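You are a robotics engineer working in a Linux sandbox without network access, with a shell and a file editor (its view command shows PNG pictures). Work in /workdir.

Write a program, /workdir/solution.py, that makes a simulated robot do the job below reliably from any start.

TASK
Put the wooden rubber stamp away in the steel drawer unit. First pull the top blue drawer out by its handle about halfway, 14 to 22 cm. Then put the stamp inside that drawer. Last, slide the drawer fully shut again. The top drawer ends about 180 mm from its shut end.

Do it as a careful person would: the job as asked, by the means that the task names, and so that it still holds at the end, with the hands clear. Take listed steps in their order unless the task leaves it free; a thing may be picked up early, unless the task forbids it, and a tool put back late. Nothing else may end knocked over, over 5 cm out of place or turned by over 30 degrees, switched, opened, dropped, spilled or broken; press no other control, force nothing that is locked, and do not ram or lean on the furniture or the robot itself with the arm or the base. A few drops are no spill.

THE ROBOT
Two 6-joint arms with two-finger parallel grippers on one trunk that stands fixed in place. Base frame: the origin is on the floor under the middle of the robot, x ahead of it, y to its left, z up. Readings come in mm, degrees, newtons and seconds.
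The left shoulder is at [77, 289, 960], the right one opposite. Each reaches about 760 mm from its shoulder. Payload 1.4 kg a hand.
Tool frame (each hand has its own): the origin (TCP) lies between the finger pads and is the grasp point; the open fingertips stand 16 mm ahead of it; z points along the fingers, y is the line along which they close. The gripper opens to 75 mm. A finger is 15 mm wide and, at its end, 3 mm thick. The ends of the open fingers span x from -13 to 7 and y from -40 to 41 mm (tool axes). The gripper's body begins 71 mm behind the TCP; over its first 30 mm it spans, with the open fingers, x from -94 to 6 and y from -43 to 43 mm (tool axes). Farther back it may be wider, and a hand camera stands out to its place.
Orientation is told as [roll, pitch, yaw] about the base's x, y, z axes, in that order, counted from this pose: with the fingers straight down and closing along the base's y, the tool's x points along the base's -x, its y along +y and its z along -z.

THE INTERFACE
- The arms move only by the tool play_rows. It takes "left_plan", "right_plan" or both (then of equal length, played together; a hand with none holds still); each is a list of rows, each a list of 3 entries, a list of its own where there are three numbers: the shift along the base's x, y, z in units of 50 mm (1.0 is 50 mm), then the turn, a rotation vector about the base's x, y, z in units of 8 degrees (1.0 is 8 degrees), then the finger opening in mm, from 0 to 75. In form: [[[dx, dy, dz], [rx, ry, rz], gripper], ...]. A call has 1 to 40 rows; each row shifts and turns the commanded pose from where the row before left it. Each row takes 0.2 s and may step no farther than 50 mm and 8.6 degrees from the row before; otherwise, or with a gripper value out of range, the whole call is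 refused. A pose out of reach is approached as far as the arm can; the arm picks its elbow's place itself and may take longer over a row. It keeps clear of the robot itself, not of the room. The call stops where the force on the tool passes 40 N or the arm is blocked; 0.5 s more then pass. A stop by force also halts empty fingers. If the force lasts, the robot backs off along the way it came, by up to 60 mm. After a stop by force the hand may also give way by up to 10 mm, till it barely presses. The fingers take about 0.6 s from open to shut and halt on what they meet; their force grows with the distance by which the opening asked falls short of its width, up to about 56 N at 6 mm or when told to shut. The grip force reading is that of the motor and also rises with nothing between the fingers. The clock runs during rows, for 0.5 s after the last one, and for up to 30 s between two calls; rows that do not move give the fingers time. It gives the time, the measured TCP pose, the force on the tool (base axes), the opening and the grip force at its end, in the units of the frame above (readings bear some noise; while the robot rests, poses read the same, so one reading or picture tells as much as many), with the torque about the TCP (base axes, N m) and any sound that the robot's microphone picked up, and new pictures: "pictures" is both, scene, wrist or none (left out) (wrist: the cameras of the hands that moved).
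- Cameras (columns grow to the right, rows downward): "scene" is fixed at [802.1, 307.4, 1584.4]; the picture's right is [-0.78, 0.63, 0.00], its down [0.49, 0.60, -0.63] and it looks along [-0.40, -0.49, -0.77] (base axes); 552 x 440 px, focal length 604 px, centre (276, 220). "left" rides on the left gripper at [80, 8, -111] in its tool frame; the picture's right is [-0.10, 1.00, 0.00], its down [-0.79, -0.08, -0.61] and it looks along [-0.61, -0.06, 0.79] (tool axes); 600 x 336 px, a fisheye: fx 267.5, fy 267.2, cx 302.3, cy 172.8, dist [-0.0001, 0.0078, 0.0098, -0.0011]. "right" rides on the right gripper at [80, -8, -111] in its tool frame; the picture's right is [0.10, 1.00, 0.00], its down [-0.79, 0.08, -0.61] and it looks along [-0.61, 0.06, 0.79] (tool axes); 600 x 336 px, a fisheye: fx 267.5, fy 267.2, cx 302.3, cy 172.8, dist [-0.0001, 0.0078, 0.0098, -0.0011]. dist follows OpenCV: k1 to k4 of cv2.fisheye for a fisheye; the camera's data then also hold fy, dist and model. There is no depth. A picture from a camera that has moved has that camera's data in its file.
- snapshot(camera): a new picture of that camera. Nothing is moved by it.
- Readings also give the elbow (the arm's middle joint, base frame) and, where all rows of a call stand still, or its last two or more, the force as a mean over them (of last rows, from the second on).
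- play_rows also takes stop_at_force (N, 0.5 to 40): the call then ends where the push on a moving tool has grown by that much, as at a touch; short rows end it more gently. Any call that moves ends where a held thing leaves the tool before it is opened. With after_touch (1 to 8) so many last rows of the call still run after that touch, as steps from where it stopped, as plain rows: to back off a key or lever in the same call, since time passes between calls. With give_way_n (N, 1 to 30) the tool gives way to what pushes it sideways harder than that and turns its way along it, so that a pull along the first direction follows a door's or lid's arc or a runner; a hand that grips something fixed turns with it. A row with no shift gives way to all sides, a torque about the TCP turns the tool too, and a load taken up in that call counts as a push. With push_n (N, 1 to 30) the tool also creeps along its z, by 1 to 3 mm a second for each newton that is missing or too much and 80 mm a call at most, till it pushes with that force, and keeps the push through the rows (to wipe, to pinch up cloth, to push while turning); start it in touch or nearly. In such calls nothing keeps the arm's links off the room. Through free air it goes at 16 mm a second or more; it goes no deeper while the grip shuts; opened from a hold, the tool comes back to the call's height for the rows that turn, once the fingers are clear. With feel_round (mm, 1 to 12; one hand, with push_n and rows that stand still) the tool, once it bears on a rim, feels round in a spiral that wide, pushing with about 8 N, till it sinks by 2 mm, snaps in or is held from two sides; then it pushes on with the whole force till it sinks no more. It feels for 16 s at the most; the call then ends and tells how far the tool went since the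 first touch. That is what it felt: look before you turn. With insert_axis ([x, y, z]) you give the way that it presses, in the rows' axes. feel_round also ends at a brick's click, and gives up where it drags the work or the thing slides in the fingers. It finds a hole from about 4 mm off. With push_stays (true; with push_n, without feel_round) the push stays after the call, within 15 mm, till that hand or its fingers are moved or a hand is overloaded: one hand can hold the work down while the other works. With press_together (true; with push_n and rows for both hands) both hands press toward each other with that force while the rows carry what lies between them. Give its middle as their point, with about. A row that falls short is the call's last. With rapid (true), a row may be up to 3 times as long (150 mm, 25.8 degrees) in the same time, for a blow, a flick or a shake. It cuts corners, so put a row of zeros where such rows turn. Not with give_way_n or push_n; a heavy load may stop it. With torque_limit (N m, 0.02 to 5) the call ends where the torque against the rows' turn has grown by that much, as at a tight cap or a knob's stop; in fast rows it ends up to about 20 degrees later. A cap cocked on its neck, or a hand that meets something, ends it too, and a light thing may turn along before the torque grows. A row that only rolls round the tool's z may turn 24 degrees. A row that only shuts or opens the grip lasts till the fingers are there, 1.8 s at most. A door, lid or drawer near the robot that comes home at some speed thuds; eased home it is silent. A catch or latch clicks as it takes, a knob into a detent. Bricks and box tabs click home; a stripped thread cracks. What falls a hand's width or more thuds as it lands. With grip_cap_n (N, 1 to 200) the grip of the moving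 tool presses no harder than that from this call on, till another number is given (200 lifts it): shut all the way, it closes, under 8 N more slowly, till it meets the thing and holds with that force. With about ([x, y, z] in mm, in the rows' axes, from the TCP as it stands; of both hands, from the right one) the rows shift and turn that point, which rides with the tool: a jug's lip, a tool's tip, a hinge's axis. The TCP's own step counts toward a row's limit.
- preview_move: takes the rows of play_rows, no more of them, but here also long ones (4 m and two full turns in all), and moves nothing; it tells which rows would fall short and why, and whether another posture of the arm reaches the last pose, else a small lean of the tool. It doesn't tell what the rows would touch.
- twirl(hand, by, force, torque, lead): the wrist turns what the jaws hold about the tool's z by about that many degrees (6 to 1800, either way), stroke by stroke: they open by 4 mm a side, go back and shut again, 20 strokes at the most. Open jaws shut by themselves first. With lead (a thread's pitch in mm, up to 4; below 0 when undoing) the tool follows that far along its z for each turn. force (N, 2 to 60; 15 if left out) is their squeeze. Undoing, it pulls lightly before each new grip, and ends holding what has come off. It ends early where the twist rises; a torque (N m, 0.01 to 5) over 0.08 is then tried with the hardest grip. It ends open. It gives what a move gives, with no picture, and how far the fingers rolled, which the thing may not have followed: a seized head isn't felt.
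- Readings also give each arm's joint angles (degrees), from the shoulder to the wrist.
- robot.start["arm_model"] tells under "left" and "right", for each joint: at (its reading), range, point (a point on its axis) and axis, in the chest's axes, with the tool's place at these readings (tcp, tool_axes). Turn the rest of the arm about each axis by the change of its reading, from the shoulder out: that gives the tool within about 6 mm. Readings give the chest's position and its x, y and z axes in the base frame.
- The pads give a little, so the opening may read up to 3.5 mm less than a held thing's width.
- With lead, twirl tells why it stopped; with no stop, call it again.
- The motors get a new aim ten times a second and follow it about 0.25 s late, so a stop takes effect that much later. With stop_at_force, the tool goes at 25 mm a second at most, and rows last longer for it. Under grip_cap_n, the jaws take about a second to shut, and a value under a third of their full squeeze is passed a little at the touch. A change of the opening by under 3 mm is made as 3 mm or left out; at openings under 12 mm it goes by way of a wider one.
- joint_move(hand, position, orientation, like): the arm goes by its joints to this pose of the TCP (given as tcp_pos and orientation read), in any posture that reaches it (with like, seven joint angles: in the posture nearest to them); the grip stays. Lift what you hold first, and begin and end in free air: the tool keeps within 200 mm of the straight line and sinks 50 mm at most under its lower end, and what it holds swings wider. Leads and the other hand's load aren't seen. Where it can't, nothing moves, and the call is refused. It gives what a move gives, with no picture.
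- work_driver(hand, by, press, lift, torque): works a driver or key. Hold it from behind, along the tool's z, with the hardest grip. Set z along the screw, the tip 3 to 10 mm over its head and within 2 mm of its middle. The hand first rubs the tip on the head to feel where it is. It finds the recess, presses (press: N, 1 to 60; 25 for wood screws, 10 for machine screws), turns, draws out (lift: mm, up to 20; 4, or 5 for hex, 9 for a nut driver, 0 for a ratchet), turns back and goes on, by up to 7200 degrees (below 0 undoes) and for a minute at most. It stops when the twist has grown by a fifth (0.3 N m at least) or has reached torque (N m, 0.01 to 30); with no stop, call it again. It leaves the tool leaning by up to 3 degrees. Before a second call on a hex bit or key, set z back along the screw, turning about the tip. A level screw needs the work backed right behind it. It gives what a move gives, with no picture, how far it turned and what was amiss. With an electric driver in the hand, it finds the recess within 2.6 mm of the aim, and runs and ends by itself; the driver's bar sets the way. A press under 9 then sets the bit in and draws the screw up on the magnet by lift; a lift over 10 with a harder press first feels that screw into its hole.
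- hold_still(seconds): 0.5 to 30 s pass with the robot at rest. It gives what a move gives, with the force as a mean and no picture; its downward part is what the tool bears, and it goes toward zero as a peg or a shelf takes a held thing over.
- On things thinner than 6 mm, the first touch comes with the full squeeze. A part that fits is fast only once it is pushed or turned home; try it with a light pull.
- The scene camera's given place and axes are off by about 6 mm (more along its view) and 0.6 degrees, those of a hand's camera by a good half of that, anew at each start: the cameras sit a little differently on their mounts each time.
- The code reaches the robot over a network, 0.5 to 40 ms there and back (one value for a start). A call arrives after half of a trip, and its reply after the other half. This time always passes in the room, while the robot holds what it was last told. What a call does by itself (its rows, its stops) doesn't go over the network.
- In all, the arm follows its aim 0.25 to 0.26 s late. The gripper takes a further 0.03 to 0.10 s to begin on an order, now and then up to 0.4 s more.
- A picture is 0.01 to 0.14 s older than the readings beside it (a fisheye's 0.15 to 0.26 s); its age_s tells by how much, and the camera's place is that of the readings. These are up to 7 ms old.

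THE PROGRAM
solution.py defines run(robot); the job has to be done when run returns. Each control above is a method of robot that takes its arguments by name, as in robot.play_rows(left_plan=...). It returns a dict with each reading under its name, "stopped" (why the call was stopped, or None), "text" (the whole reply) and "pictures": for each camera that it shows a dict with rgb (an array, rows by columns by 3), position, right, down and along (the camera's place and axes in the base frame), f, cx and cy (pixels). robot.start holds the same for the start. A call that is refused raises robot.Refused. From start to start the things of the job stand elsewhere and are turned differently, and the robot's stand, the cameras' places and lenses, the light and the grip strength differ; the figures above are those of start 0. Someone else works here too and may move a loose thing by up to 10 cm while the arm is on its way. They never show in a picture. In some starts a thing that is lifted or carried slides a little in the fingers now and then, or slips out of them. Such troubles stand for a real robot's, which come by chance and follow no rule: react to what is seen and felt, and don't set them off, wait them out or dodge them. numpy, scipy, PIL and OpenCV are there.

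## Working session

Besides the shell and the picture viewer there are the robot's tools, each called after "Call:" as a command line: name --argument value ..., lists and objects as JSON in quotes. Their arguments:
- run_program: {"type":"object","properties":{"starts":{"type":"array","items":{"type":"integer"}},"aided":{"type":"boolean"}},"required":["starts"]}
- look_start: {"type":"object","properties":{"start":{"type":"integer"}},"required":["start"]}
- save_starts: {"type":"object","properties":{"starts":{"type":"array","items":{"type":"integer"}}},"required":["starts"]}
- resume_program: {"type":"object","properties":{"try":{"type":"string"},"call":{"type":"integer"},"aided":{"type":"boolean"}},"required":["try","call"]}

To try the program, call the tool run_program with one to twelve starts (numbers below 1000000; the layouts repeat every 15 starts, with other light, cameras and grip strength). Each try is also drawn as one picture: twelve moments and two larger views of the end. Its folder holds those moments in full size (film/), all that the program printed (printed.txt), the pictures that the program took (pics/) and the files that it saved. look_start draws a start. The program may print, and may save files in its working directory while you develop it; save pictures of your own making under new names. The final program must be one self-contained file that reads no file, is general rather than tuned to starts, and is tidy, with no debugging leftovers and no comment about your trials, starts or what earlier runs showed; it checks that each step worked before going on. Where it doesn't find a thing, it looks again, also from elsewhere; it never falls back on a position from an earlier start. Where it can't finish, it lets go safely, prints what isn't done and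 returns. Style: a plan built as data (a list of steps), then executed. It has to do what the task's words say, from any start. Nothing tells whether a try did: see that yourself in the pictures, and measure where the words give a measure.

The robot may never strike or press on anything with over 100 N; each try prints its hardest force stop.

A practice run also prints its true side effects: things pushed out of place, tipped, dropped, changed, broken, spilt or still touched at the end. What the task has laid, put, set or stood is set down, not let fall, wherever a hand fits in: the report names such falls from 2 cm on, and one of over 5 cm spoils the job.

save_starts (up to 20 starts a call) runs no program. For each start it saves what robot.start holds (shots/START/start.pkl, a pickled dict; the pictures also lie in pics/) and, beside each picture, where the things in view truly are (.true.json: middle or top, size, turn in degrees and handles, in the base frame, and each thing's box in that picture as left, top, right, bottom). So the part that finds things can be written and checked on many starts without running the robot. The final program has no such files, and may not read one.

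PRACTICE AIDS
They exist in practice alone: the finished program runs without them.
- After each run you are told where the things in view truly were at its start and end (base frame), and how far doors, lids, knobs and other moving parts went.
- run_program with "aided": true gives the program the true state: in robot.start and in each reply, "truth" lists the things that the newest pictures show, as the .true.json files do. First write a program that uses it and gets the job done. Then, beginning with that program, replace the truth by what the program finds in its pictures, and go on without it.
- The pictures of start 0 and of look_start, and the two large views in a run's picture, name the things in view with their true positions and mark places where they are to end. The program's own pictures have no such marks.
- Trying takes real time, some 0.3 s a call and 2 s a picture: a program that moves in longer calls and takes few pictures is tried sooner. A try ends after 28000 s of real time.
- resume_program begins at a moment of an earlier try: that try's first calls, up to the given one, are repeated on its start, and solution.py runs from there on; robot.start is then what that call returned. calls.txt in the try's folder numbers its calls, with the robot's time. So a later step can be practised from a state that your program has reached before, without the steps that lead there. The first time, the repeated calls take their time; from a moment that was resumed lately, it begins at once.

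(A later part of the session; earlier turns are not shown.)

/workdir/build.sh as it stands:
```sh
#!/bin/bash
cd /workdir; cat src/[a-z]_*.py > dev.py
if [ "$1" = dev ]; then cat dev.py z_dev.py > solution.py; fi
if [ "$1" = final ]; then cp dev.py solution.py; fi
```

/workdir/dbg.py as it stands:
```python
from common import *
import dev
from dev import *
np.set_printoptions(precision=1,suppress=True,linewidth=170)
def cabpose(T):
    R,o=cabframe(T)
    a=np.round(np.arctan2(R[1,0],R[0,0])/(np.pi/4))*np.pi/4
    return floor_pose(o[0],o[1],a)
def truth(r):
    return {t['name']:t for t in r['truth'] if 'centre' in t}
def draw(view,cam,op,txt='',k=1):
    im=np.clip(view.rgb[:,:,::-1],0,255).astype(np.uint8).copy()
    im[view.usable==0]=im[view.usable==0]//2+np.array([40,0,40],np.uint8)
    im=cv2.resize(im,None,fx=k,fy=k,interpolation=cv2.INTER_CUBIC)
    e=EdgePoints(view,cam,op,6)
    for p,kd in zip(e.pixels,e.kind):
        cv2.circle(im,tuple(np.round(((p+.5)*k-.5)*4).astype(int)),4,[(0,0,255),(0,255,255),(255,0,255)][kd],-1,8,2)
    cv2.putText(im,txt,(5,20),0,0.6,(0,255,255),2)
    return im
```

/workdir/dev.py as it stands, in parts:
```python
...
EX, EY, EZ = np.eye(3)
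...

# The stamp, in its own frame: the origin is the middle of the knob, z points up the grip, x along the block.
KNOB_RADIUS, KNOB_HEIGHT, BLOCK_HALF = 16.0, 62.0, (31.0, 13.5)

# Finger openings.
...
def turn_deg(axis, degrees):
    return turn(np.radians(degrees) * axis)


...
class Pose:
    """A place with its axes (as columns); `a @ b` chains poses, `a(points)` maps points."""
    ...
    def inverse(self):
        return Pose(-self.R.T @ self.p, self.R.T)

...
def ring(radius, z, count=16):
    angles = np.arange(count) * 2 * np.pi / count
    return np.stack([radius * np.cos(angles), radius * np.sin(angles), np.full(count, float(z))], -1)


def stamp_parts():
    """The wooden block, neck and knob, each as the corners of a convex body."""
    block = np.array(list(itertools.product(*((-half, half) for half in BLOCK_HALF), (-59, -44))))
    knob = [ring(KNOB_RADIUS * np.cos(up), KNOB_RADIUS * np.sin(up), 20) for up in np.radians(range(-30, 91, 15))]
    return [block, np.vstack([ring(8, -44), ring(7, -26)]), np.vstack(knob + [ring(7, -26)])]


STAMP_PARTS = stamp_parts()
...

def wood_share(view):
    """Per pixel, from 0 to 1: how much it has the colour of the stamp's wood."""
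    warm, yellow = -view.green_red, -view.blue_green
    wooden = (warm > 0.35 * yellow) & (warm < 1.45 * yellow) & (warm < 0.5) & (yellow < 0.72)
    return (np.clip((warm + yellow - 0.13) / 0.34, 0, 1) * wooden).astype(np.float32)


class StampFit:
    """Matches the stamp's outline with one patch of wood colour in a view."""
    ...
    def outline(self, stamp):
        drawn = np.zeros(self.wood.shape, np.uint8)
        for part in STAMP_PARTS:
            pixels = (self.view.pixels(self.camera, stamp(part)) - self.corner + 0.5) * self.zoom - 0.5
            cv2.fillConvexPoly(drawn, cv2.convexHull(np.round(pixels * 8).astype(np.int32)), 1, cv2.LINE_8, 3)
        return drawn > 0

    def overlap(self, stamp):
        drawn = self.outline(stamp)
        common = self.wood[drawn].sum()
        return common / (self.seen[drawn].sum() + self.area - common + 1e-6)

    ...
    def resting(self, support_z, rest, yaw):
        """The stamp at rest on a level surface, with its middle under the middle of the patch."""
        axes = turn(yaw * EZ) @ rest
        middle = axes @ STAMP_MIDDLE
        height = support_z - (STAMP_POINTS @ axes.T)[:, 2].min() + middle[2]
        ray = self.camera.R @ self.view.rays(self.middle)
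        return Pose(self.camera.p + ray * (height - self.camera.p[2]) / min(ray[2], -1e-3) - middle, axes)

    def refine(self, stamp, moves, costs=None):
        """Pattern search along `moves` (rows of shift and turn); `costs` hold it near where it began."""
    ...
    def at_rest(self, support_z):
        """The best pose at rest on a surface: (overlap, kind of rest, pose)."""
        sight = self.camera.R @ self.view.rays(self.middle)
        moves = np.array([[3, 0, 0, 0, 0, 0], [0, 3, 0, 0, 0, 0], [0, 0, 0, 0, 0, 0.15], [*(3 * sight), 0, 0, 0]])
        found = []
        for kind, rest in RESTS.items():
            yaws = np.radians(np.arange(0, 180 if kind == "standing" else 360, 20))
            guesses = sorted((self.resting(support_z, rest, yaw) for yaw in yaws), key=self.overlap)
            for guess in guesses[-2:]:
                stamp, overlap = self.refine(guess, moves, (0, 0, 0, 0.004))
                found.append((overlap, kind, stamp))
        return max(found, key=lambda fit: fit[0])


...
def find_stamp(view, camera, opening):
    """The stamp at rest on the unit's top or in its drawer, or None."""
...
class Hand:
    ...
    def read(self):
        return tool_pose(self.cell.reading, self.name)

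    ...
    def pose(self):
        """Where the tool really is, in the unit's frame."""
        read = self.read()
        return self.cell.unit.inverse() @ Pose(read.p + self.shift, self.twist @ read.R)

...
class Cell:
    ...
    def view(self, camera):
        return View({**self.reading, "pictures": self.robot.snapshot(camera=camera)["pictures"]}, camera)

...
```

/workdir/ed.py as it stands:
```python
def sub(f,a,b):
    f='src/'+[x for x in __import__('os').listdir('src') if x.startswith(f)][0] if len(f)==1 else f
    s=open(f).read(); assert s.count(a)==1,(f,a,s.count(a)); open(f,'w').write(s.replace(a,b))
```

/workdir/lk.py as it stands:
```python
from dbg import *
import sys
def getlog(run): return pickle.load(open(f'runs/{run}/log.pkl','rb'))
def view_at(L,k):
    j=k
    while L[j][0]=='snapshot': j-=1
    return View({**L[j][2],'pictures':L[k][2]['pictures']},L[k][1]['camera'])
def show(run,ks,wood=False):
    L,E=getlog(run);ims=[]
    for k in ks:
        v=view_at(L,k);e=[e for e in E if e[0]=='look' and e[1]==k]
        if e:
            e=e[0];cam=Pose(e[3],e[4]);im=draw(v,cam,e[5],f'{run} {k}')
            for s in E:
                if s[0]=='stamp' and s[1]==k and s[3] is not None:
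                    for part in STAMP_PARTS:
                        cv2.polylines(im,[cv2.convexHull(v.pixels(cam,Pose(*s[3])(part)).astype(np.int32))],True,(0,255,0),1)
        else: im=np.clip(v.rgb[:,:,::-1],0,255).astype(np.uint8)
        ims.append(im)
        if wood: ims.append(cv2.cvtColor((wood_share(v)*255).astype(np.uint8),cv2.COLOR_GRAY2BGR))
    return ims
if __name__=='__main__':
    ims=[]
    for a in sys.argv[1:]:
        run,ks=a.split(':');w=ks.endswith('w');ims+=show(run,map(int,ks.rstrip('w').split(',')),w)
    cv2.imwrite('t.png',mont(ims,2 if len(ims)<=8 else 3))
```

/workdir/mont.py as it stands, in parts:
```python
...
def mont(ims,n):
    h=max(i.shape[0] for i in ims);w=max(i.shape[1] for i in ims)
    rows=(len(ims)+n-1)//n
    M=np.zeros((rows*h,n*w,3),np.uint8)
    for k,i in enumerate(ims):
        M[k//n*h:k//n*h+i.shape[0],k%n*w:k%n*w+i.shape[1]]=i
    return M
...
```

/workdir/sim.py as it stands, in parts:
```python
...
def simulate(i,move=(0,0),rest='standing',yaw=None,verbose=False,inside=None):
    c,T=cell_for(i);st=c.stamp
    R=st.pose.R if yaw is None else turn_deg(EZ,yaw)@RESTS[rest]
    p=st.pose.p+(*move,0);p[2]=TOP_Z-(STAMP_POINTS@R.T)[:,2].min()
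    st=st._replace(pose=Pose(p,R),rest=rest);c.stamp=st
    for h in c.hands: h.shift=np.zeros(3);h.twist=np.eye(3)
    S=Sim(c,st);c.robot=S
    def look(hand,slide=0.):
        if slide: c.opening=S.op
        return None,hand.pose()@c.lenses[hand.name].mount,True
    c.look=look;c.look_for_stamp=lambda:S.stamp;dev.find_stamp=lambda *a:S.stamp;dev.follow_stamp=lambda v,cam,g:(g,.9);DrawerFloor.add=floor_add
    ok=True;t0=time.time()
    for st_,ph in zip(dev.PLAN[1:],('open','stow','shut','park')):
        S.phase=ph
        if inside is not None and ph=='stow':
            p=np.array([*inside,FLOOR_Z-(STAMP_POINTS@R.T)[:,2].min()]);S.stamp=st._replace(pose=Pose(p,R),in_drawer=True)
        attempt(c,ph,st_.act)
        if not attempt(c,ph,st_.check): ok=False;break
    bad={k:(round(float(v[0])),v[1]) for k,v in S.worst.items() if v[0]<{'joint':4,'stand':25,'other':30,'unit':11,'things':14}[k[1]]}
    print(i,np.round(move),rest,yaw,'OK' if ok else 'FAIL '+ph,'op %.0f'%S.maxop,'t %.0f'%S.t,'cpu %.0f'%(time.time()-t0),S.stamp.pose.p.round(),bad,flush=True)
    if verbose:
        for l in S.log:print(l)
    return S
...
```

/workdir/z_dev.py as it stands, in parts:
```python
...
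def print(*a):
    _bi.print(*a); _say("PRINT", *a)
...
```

View /workdir/t.png

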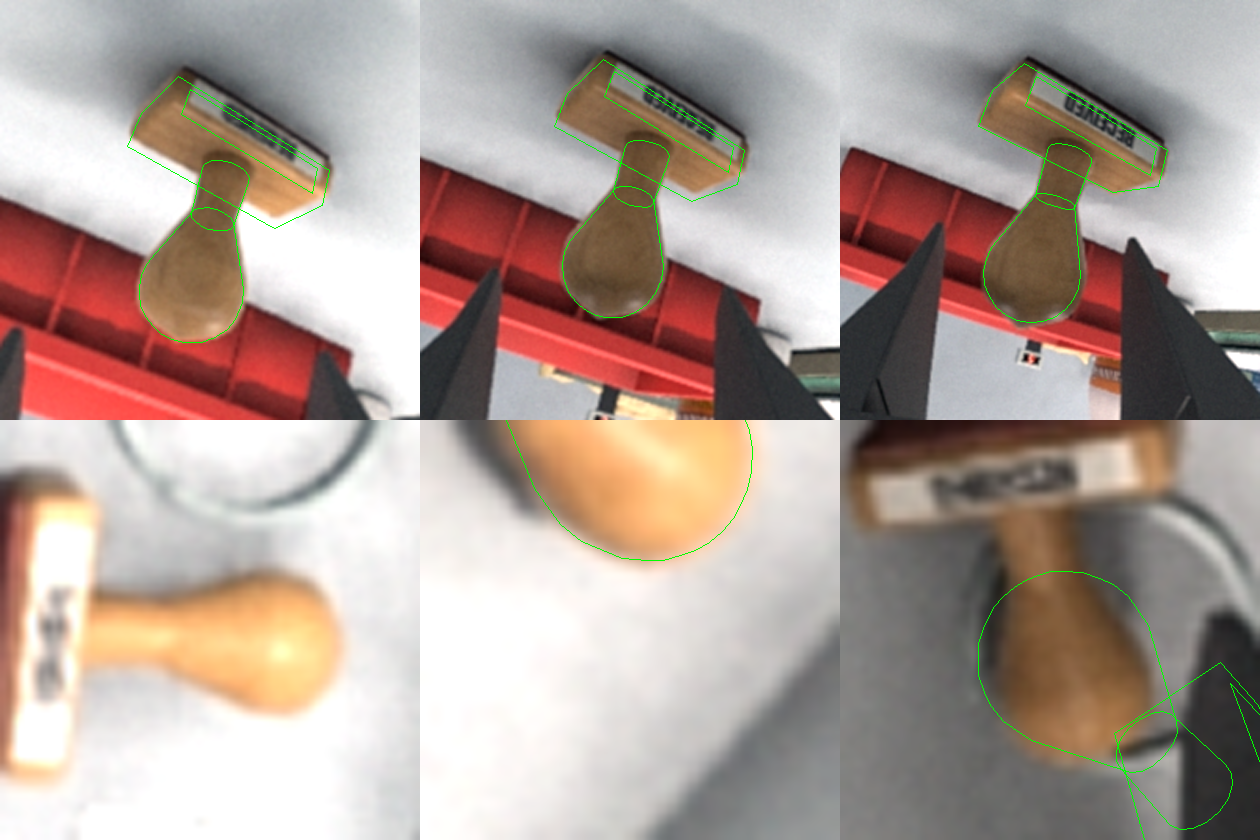

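```bash
cd /workdir && cat > e6.py <<'E'
from ed import sub
s=open('src/e_stamp.py').read()
a=s.index('def stamp_parts');b=s.index('def wood_share')
s=s[:a]+'''def brick(half_x, ys, zs):
    return np.array(list(itertools.product((-half_x, half_x), ys, zs)), float)


# The stamp's parts, each as the corners of a convex body. The origin is the middle of the knob,
# z points up the grip and x along the block. All but the label and the rubber die are of wood.
KNOB = np.vstack([ring(KNOB_RADIUS * np.cos(up), KNOB_RADIUS * np.sin(up), 20)
                  for up in np.radians(range(-30, 91, 15))] + [ring(7, -26)])
NECK = np.vstack([ring(8, -44), ring(7, -26)])
BLOCK = brick(31, (-13, 13), (-58, -44))
LABEL = brick(27, (13,), (-56, -46))
DIE = brick(29, (-11.5, 11.5), (-62, -58))
STAMP_POINTS = np.vstack([KNOB, NECK, BLOCK, DIE])
STAMP_FOOTPRINT = np.vstack([BLOCK, [(0, 0, 0), (0, 0, -28), (0, 0, -56)]])
STAMP_MIDDLE = np.array([0.0, 0.0, -28.0])
RESTS = [("standing", np.eye(3))] + [(kind, turn_deg(axis, side * degrees)) for side in (1, -1)
                                     for kind, axis, degrees in (("on its side", EX, 87), ("on its end", EY, 72))]


'''+s[b:]
open('src/e_stamp.py','w').write(s)
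sub('e','''        drawn = np.zeros(self.wood.shape, np.uint8)
        for part in STAMP_PARTS:
            pixels = (self.view.pixels(self.camera, stamp(part)) - self.corner + 0.5) * self.zoom - 0.5
            cv2.fillConvexPoly(drawn, cv2.convexHull(np.round(pixels * 8).astype(np.int32)), 1, cv2.LINE_8, 3)
''','''        """Where wood would show with the stamp at this pose; the parts are painted from far to near."""
        _, side, height = stamp.inverse()(self.camera.p)
        grip, block = [(KNOB, 1), (NECK, 1)], [(BLOCK, 1)] + ([(LABEL, 0)] if side > LABEL[0, 1] else [])
        parts = grip + block + [(DIE, 0)] if height < BLOCK[0, 2] else block + grip
        drawn = np.zeros(self.wood.shape, np.uint8)
        for corners, wooden in parts:
            pixels = (self.view.pixels(self.camera, stamp(corners)) - self.corner + 0.5) * self.zoom - 0.5
            cv2.fillConvexPoly(drawn, cv2.convexHull(np.round(pixels * 8).astype(np.int32)), wooden, cv2.LINE_8, 3)
''')
sub('e','''        for kind, rest in RESTS.items():
            yaws = np.radians(np.arange(0, 180 if kind == "standing" else 360, 20))
            guesses = sorted((self.resting(support_z, rest, yaw) for yaw in yaws), key=self.overlap)
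''','''        for kind, rest in RESTS:
            guesses = [self.resting(support_z, rest, yaw) for yaw in np.radians(range(0, 360, 20))]
''')
sub('e','for guess in guesses[-2:]:','for guess in sorted(guesses, key=self.overlap)[-2:]:')
sub('a','''# The stamp, in its own frame: the origin is the middle of the knob, z points up the grip, x along the block.
KNOB_RADIUS, KNOB_HEIGHT, BLOCK_HALF = 16.0, 62.0, (31.0, 13.5)
''','''KNOB_RADIUS = 16.0      # of the stamp
''')
sub('lk.py','for part in STAMP_PARTS:','for part in (KNOB,NECK,BLOCK,LABEL):')
sub('sim.py','RESTS[rest]','dict(RESTS)[rest]')
E
python e6.py && ./build.sh && grep -n "KNOB_HEIGHT\|BLOCK_HALF\|STAMP_PARTS" dev.py z_dev.py; cat > q8.py <<'E'
from lk import *
import glob
S=[]
for run in sorted(glob.glob('runs/011_*')):
    run=run[5:];L,E=getlog(run);looks={e[1]:e for e in E if e[0]=='look'}
    st=[e for e in E if e[0]=='stamp' and e[1] in looks and e[3] is not None]
    for s in st[1:3]:
        v=view_at(L,s[1]);e=looks[s[1]];cam=Pose(e[3],e[4]);P=Pose(*s[3])
        wood=wood_share(v);near=np.zeros(v.usable.shape,np.uint8);cv2.fillConvexPoly(near,cv2.convexHull(v.pixels(cam,P(STAMP_POINTS)).astype(np.int32)),1)
        f=StampFit(v,cam,wood,(wood>.5)*v.usable*cv2.dilate(near,np.ones((31,31),np.uint8)),v.usable)
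        mv=np.diag([2,2,2,.05,.05,.1]);P=Pose(P.p,turn_deg(EZ,np.degrees(np.arctan2(P.R[1,0],P.R[0,0]))))
        r=[f.refine(Q,mv,(0,0,0,.003,.003,0)) for Q in (P,P@Pose(axes=turn_deg(EZ,180)))];b=max(r,key=lambda x:x[1])
        S.append([f,b[0]]);print(run,s[1],np.round([x[1] for x in r],3).tolist(),'label seen',b[0].inverse()(cam.p)[1]>13)
def setp(x):
    dev.BLOCK=brick(x[0],(-x[1],x[1]),(x[2],x[3]));dev.LABEL=brick(x[4],(x[1],),(x[5],x[6]));dev.NECK=np.vstack([ring(x[7],x[3]),ring(x[8],x[9])])
    dev.KNOB=np.vstack([KNOB[:-16],ring(x[8],x[9])])
x=np.array([31,13,-58,-44,27,-56,-46,8,7,-26.])
def sc(x): setp(x);return np.mean([f.overlap(P) for f,P in S])
for it in range(5):
    best=sc(x)
    for st in (1,.5,.25):
        for j in range(len(x)):
            for sg in (1,-1):
                y=x.copy();y[j]+=sg*st;t=sc(y)
                if t>best: best,x=t,y
    setp(x)
    for s in S: s[1]=s[0].refine(s[1],np.diag([1,1,1,.02,.02,.04]))[0]
    print(x.round(2).tolist(),round(sc(x),4),np.round([np.degrees(np.arccos(min(1,P.R[2,2]))) for f,P in S]),flush=True)
E
OMP_NUM_THREADS=1 python q8.py
```

```text
011_start17 31 [0.904, 0.882] label seen False
011_start17 36 [0.892, 0.857] label seen False
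011_start18 34 [0.953, 0.869] label seen False
011_start18 38 [0.956, 0.881] label seen False
011_start19 29 [0.917, 0.964] label seen False
011_start19 32 [0.92, 0.971] label seen False
011_start20 31 [0.928, 0.907] label seen False
011_start20 35 [0.938, 0.911] label seen False
011_start21 37 [0.944, 0.881] label seen False
011_start21 41 [0.947, 0.878] label seen False
011_start22 32 [0.941, 0.902] label seen False
011_start22 35 [0.944, 0.903] label seen False
011_start23 31 [0.906, 0.958] label seen False
011_start23 34 [0.906, 0.955] label seen False
011_start25 31 [0.95, 0.922] label seen False
011_start25 34 [0.967, 0.925] label seen False
011_start26 29 [0.923, 0.894] label seen False
011_start26 32 [0.902, 0.872] label seen False
011_start27 34 [0.91, 0.932] label seen False
011_start27 38 [0.908, 0.953] label seen False
011_start28 39 [0.829, 0.847] label seen True
011_start28 42 [0.816, 0.856] label seen True
011_start29 31 [0.829, 0.688] label seen False
011_start29 34 [0.824, 0.699] label seen False
[30.75, 14.0, -56.5, -44.5, 26.5, -56.5, -47.25, 8.5, 6.25, -24.25] 0.9403 [3. 3. 2. 3. 1. 0. 0. 0. 1. 1. 2. 1. 1. 2. 1. 1. 3. 4. 1. 0. 1. 1. 4. 3.]
[30.75, 14.0, -56.5, -44.5, 26.25, -56.75, -47.75, 9.0, 6.25, -24.25] 0.9411 [3. 3. 2. 3. 0. 0. 0. 0. 1. 1. 2. 1. 1. 2. 1. 1. 3. 5. 1. 0. 2. 1. 4. 3.]
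[30.75, 14.0, -56.5, -44.5, 26.25, -57.25, -48.0, 9.0, 6.25, -24.25] 0.9413 [3. 3. 2. 3. 0. 0. 0. 0. 1. 1. 2. 1. 1. 2. 1. 1. 3. 4. 1. 0. 2. 2. 4. 3.]
[30.75, 14.0, -56.5, -44.5, 26.25, -58.25, -48.25, 9.0, 6.25, -24.25] 0.9415 [3. 3. 2. 3. 0. 0. 0. 0. 1. 1. 2. 1. 1. 2. 1. 1. 3. 4. 1. 0. 3. 2. 4. 3.]
[30.75, 14.0, -56.5, -44.5, 26.25, -57.75, -48.25, 9.0, 6.25, -24.25] 0.9415 [3. 3. 2. 3. 0. 0. 0. 0. 1. 1. 2. 1. 1. 2. 1. 1. 3. 4. 1. 0. 3. 2. 4. 3.]
```

```bash
cd /workdir && python - <<'E'
from ed import sub
sub('e','''[ring(7, -26)])
NECK = np.vstack([ring(8, -44), ring(7, -26)])
BLOCK = brick(31, (-13, 13), (-58, -44))
LABEL = brick(27, (13,), (-56, -46))
DIE = brick(29, (-11.5, 11.5), (-62, -58))''','''[ring(6.5, -25)])
NECK = np.vstack([ring(8.5, -44), ring(6.5, -25)])
BLOCK = brick(31, (-13.5, 13.5), (-57, -44))
LABEL = brick(26.5, (13.5,), (-57, -47))
DIE = brick(29, (-12, 12), (-62, -57))''')
E
./build.sh; cat > q9.py <<'E'
from lk import *
import sys,time
ims=[]
for a in sys.argv[1:]:
  run,ks=a.split(':');L,E=getlog(run)
  for k in map(int,ks.split(',')):
    v=view_at(L,k);e=[e for e in E if e[0]=='look' and e[1]==k][0];cam=Pose(e[3],e[4])
    t=time.time();s=find_stamp(v,cam,e[5]);print(run,k,s and (s.pose(STAMP_MIDDLE),s[1:]),'%.1fs'%(time.time()-t))
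    w=wood_share(v)*v.usable;n,lab,st,ce=cv2.connectedComponentsWithStats(cv2.dilate((w>.5).astype(np.uint8),np.ones((7,7))));j=1+st[1:,4].argmax();x,y=ce[j];r=int(max(st[j,2:4])*.8)
    x0,y0=int(x-r),int(y-r);z=300/(2*r);M=np.array([[z,0,-(x0-.5)*z-.5],[0,z,-(y0-.5)*z-.5]])
    for src in (np.clip(v.rgb[:,:,::-1]*1.1,0,255).astype(np.uint8),np.dstack([w*255]*3).astype(np.uint8)):
        im=cv2.warpAffine(src,M,(300,300),flags=cv2.INTER_CUBIC)
        if s:
            for part in (KNOB,NECK,BLOCK,LABEL): cv2.polylines(im,[cv2.convexHull(((v.pixels(cam,s.pose(part))-(x0,y0)+.5)*z).astype(np.int32))],True,(0,255,0) if part is not LABEL else (255,0,255),1)
        ims.append(im)
cv2.imwrite('t.png',mont(ims,4))
E
OMP_NUM_THREADS=1 python q9.py 011_start28:39,42,76,79 011_start29:31,34 011_start17:31 011_start19:57
```

```text
011_start28 39 (array([-189.4,   29.7,  777.3]), ('standing', False, np.float64(0.806789779663086), 1.0, np.float64(159.7443546926208))) 0.2s
011_start28 42 (array([-190.5,   31. ,  777.8]), ('standing', False, np.float64(0.8023094320892334), 1.0, np.float64(134.50034345758098))) 0.4s
011_start28 76 (array([  22.6, -102.7,  580.8]), ('on its end', True, np.float64(0.5540514351364135), 1.0, np.float64(396.63789594450657))) 0.3s
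011_start28 79 (array([  21.3, -110.3,  560.6]), ('on its side', True, np.float64(0.8996471581459046), 0.5717213153839111, np.float64(428.53873487956355))) 0.3s
011_start29 31 (array([-229.6,  -65.5,  780. ]), ('standing', False, np.float64(0.8084920206069947), 1.0, np.float64(161.70946933183257))) 0.3s
011_start29 34 (array([-225.6,  -66.8,  780.9]), ('standing', False, np.float64(0.8033092295669556), 1.0, np.float64(130.73889544779928))) 0.4s
011_start17 31 (array([-291.8,  -19.9,  779.7]), ('standing', False, np.float64(0.9184425344467163), 1.0, np.float64(162.7119582962451))) 0.2s
011_start19 57 (array([ 60.2, -92.5, 583.4]), ('on its end', True, np.float64(0.6450616717338562), 0.7388620376586914, np.float64(353.31202632476885))) 0.3s
```

View /workdir/t.png

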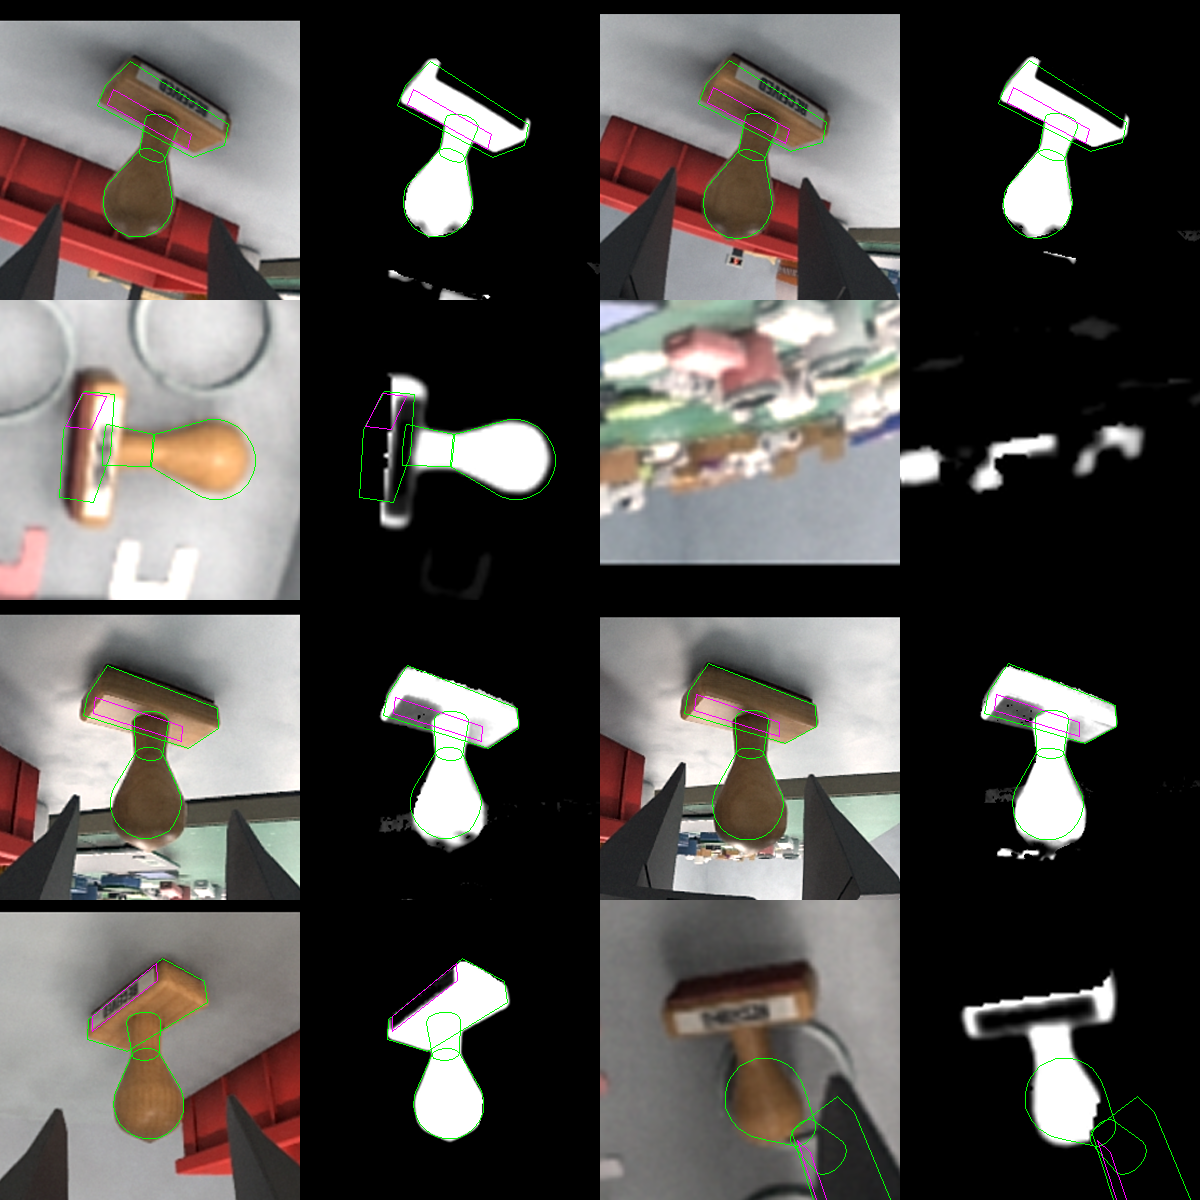

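```bash
cd /workdir && ls && wc -l src/* && cat build.sh && cat src/a_head.py src/b_view.py
```

```text
build.sh
cache
cal.py
cal2.py
common.py
dbg.py
dev.py
e1.py
e2.py
e3.py
e4.py
e5.py
e6.py
ed.py
f1.py
f2.py
f3.py
k1.py
k2.py
kin.py
lib0.py
lk.py
m_left_a.png
m_left_b.png
m_right_a.png
m_right_b.png
m_scene_a.png
m_scene_b.png
mont.py
o1.txt
o2.txt
off.py
p1.py
p2.py
p3.py
p4.py
pics
plan1.py
q1.py
q2.py
q3.py
q4.py
q5.py
q6.py
q7.py
q8.py
q9.py
r1.py
r2.py
r3.py
r4.py
r5.py
runs
shots
sim.py
sm.sh
solution.py
src
start0
t.png
t2.png
t2.py
tab.py
v1.py
z1.py
z_dev.py
  163 src/a_head.py
   94 src/b_view.py
  199 src/c_unit.py
   88 src/d_search.py
  156 src/e_stamp.py
   79 src/f_clutter.py
  100 src/g_arm.py
  193 src/h_hand.py
   67 src/i_cell.py
  225 src/j_plan.py
  338 src/k_job.py
 1702 total
#!/bin/bash
cd /workdir; cat src/[a-z]_*.py > dev.py
if [ "$1" = dev ]; then cat dev.py z_dev.py > solution.py; fi
if [ "$1" = final ]; then cp dev.py solution.py; fi
"""Put the rubber stamp away in the top drawer of the steel drawer unit.

Lengths are in mm. The unit's frame has its origin on the floor under the middle of the shut
handles; u points out of the drawer fronts, v to the right of one who faces them, z up.
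"""
import collections
import itertools
import re

import cv2
import numpy as np
from scipy.optimize import least_squares
from scipy.spatial.distance import cdist
from scipy.spatial.transform import Rotation

HANDS = ("left", "right")
EX, EY, EZ = np.eye(3)
TOOL_DOWN = np.diag([-1.0, 1.0, -1.0])

# The drawer unit.
TOP_Z, SLAB_Z = 745.0, 725.0
SLAB_FRONT, SLAB_BACK, SLAB_HALF = -33.5, -556.0, 225.0
FRONT_U, PANEL_BACK, FRONT_HALF = -36.0, -53.0, 218.0
PANEL_TOP, PANEL_BOTTOM, FRONTS_BOTTOM = 716.0, 528.0, 80.0
BAR_Z, MID_BAR_Z, LOW_BAR_Z = 632.0, 435.0, 212.0
BAR_HALF, BAR_RADIUS = 80.5, 6.0
LABEL_Z, MID_LABEL_Z, LOW_LABEL_Z = 688.0, 495.0, 289.0
LABEL_HALF_V, LABEL_HALF_Z = 41.0, 12.2
FLOOR_Z, WELL_RIM_Z, WELL_HALF, WELL_FRONT, WELL_BACK = 545.0, 650.0, 186.0, -62.0, -436.0

KNOB_RADIUS = 16.0      # of the stamp

# Finger openings.
OPEN, AROUND_BAR, ROUND_KNOB, OFF_KNOB, SHUT = 75.0, 34.0, 66.0, 50.0, 0.0

PULL = 180.0            # how far the drawer is to come out
PULL_RANGE = (144.0, 214.0)
SELF_GAP = 22.0         # the robot keeps its arms this far from itself
TRANSIT_ROOM = 28.0     # clearance on the way between two pieces of work
HOOKED = AROUND_BAR / 2 - BAR_RADIUS    # from the bar to the TCP when one finger pulls
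STRETCH = 5.0           # the readings run this far ahead of a hand that moves the drawer
WRIST_YIELD = 3.5       # degrees by which the wrist gives way to the drawer's drag
PUSHING = 15.0          # the same when the shut fingers push
PUSHED_AT = 4.0         # the same, as the readings have it while they push
HOVER = 75.0            # the hand looks from this far before it takes the stamp
CARRY_ABOVE = 25.0      # the stamp is carried this far above the unit's top
KNOB_IN_TOOL = np.array([-3.0, 0.0, -5.0])
OUT_OF_REACH = "out of reach"


class Failure(Exception):
    """A step can't be finished."""


# ---------------------------------------------------------------- geometry

def turn(vector):
    return Rotation.from_rotvec(vector).as_matrix()


def turn_deg(axis, degrees):
    return turn(np.radians(degrees) * axis)


def turn_between(start, end):
    """The rotation vector that takes the axes `start` to the axes `end`."""
    return Rotation.from_matrix(end @ start.T).as_rotvec()


def unit(vectors):
    return vectors / (np.linalg.norm(vectors, axis=-1, keepdims=True) + 1e-12)


class Pose:
    """A place with its axes (as columns); `a @ b` chains poses, `a(points)` maps points."""

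    def __init__(self, place=(0.0, 0.0, 0.0), axes=np.eye(3)):
        self.p, self.R = np.array(place, float), np.array(axes, float)

    def __call__(self, points):
        return np.asarray(points, float) @ self.R.T + self.p

    def __matmul__(self, other):
        return Pose(self(other.p), self.R @ other.R)

    def inverse(self):
        return Pose(-self.R.T @ self.p, self.R.T)

    def shifted(self, shift):
        return Pose(self.p + shift, self.R)

    def nudged(self, step, pivot):
        """Turned about `pivot` by step[3:6] and shifted by step[:3]."""
        rotation = turn(step[3:6])
        return Pose(rotation @ (self.p - pivot) + pivot + step[:3], rotation @ self.R)

    def toward(self, other, share):
        return Pose(self.p + share * (other.p - self.p), turn(share * turn_between(self.R, other.R)) @ self.R)

    def apart(self, other):
        """The distance (mm) and the angle (degrees) to another pose."""
        return np.linalg.norm(other.p - self.p), np.degrees(np.linalg.norm(turn_between(self.R, other.R)))


def floor_pose(x, y, yaw):
    return Pose((x, y, 0.0), turn(yaw * EZ))


def ray_box(origin, rays, low, high):
    """Where each ray enters a box (inf for a miss), and the axis of the face that it enters."""
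    rays = np.where(np.abs(rays) < 1e-7, 1e-7, rays)
    first, second = (low - origin) / rays, (high - origin) / rays
    near = np.minimum(first, second)
    enter, leave = near.max(-1), np.maximum(first, second).min(-1)
    return np.where((enter < leave) & (enter > 0), enter, np.inf), near.argmax(-1)


def box_distance(points, low, high):
    gap = np.maximum(low - points, points - high)
    return np.linalg.norm(np.maximum(gap, 0), axis=-1) + np.minimum(gap.max(-1), 0)


def box(u, v, z):
    return np.array([u[0], v[0], z[0]], float), np.array([u[1], v[1], z[1]], float)


def unit_boxes(opening):
    """The body, the top slab, the top drawer's front panel and the lower panels."""
    wide = (-FRONT_HALF, FRONT_HALF)
    return [box((SLAB_BACK, PANEL_BACK), wide, (0, SLAB_Z)),
            box((SLAB_BACK, SLAB_FRONT), (-SLAB_HALF, SLAB_HALF), (SLAB_Z, TOP_Z)),
            box((PANEL_BACK + opening, FRONT_U + opening), wide, (PANEL_BOTTOM, PANEL_TOP)),
            box((PANEL_BACK, FRONT_U), wide, (FRONTS_BOTTOM, PANEL_BOTTOM))]


def well_walls(opening):
    """The side walls of the top drawer."""
    return [box((WELL_BACK + opening, WELL_FRONT + opening), sides, (FLOOR_Z, WELL_RIM_Z))
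            for sides in ((-WELL_HALF - 8, -WELL_HALF), (WELL_HALF, WELL_HALF + 8))]


def well_floor(opening):
    return box((WELL_BACK + opening, PANEL_BACK + opening), (-WELL_HALF - 8, WELL_HALF + 8), (PANEL_BOTTOM, FLOOR_Z))


PLATFORM = box((-110, 150), (-430, 430), (785, 850))
STAND = [PLATFORM, box((-70, 70), (-70, 70), (0, 800)), box((-90, 0), (-40, 40), (850, 1600))]


def stand_distance(points):
    """How far points of the base frame are from the robot's own platform, column and mast."""
    return np.min([box_distance(points, *part) for part in STAND], 0)


def behind_platform(origin, rays):
    return np.isfinite(ray_box(origin, rays, PLATFORM[0] - 8, PLATFORM[1] + 8)[0])


def tool_pose(reading, hand):
    axes = Rotation.from_euler("xyz", reading[hand + "_orientation"], degrees=True).as_matrix()
    return Pose(reading[hand + "_tcp_pos"], axes @ TOOL_DOWN)


# ---------------------------------------------------------------- pictures

def sample(image, pixels):
    """Bilinear values of an image at pixels of any shape (..., 2)."""
    flat = pixels.reshape(-1, 2).astype(np.float32)
    count = len(flat)
    padded = np.zeros((-(-max(count, 1) // 512) * 512, 2), np.float32)
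    padded[:count] = flat
    values = cv2.remap(image, padded.reshape(-1, 512, 2), None, cv2.INTER_LINEAR)
    return values.reshape(len(padded), -1)[:count].reshape(pixels.shape[:-1] + image.shape[2:])


def hand_outline(width):
    """Convex parts of the gripper, as corners in the tool frame."""
    section = [(7, 0, 17), (-13, 0, 17), (7, 4, 17), (-13, 4, 17), (10, 0, -70), (10, 26, -70), (10, 26, -54),
               (-92, 0, -70), (-92, 0, -54), (-92, 26, -70), (-92, 26, -54)]
    fingers = [np.array([(x, side * (width / 2 + y), z) for x, y, z in section]) for side in (1, -1)]
    rails = [np.array(list(itertools.product((-94, 10), (y, y + 25), (-60, -125)))) for y in range(-50, 50, 25)]
    return fingers + rails


class View:
    """A picture with its lens, its colour maps and the pixels that show the room."""

    def __init__(self, reading, camera):
        picture = reading["pictures"][camera]
        self.name = camera
        self.focal = np.array([picture["f"], picture.get("fy", picture["f"])])
        self.centre = np.array([picture["cx"], picture["cy"]])
        self.dist = picture["dist"] if picture.get("model") == "fisheye" else None
        axes = np.array([picture["right"], picture["down"], picture["along"]], float).T
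        self.camera = Pose(picture["position"], Rotation.from_matrix(axes).as_matrix())
        self.rgb = self._balanced(np.asarray(picture["rgb"], np.float32))
        self.usable = np.ones(self.rgb.shape[:2], np.uint8)
        self.pixel_grid = np.dstack(np.indices(self.usable.shape)[::-1])
        self.tool = self.mount = None
        if camera in HANDS:
            self.tool = tool_pose(reading, camera)
            self.mount = self.tool.inverse() @ self.camera
            self._mask_hand(reading[camera + "_width"])
        self.usable[behind_platform(self.camera.p, self.rays(self.pixel_grid) @ self.camera.R.T)] = 0
        red, green, blue = cv2.split(np.log(cv2.GaussianBlur(self.rgb, (0, 0), 0.7) + 8))
        self.light = np.log(self.rgb.mean(2) + 8)
        self.blue_red, self.blue_green, self.green_red = blue - red, blue - green, green - red

    @staticmethod
    def _balanced(rgb):
        """The picture without the colour cast of its bright, nearly grey parts."""
        pixels = rgb[::3, ::3].reshape(-1, 3)
        grey = pixels[(pixels.min(1) > 80) & (pixels.max(1) < 250) & (pixels.min(1) > 0.82 * pixels.max(1))]
        if len(grey) < 300:
            return rgb
        grey = grey[grey.sum(1) >= np.percentile(grey.sum(1), 60)]
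        cast = np.median(grey / grey.mean(1, keepdims=True), 0)
        return rgb / cast.astype(np.float32)

    def _mask_hand(self, width):
        to_camera = self.mount.inverse()
        for corners in hand_outline(width):
            pixels = self.project(to_camera(corners))
            cv2.fillConvexPoly(self.usable, cv2.convexHull(np.round(pixels).astype(np.int32)), 0)
        self.usable[np.linalg.norm(self.pixel_grid - self.centre, axis=-1) > 1.07 * self.focal[0]] = 0
        self.usable = cv2.erode(self.usable, np.ones((9, 9), np.uint8))

    def _stretch(self, angle):
        return 1 + sum(k * angle ** (2 * n + 2) for n, k in enumerate(self.dist))

    def project(self, points):
        """Pixels of points given in the camera's axes."""
        if self.dist is None:
            return self.centre + self.focal * points[..., :2] / np.maximum(points[..., 2:], 1e-3)
        radius = np.hypot(points[..., 0], points[..., 1]) + 1e-9
        angle = np.minimum(np.arctan2(radius, points[..., 2]), 1.6)
        return self.centre + self.focal * points[..., :2] * (angle * self._stretch(angle) / radius)[..., None]

    def rays(self, pixels):
        """Unit rays, in the camera's axes, through pixels."""
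        flat = (np.asarray(pixels, float) - self.centre) / self.focal
        if self.dist is None:
            return unit(np.concatenate([flat, np.ones_like(flat[..., :1])], -1))
        radius = np.linalg.norm(flat, axis=-1, keepdims=True) + 1e-9
        angle = radius
        for _ in range(4):
            angle = radius / self._stretch(angle)
        return np.concatenate([flat / radius * np.sin(angle), np.cos(angle)], -1)

    def pixels(self, camera, points):
        """Pixels of points given in the frame in which the camera has the pose `camera`."""
        return self.project((points - camera.p) @ camera.R)

    def shows(self, pixels):
        return sample(self.usable, pixels) > 0
```

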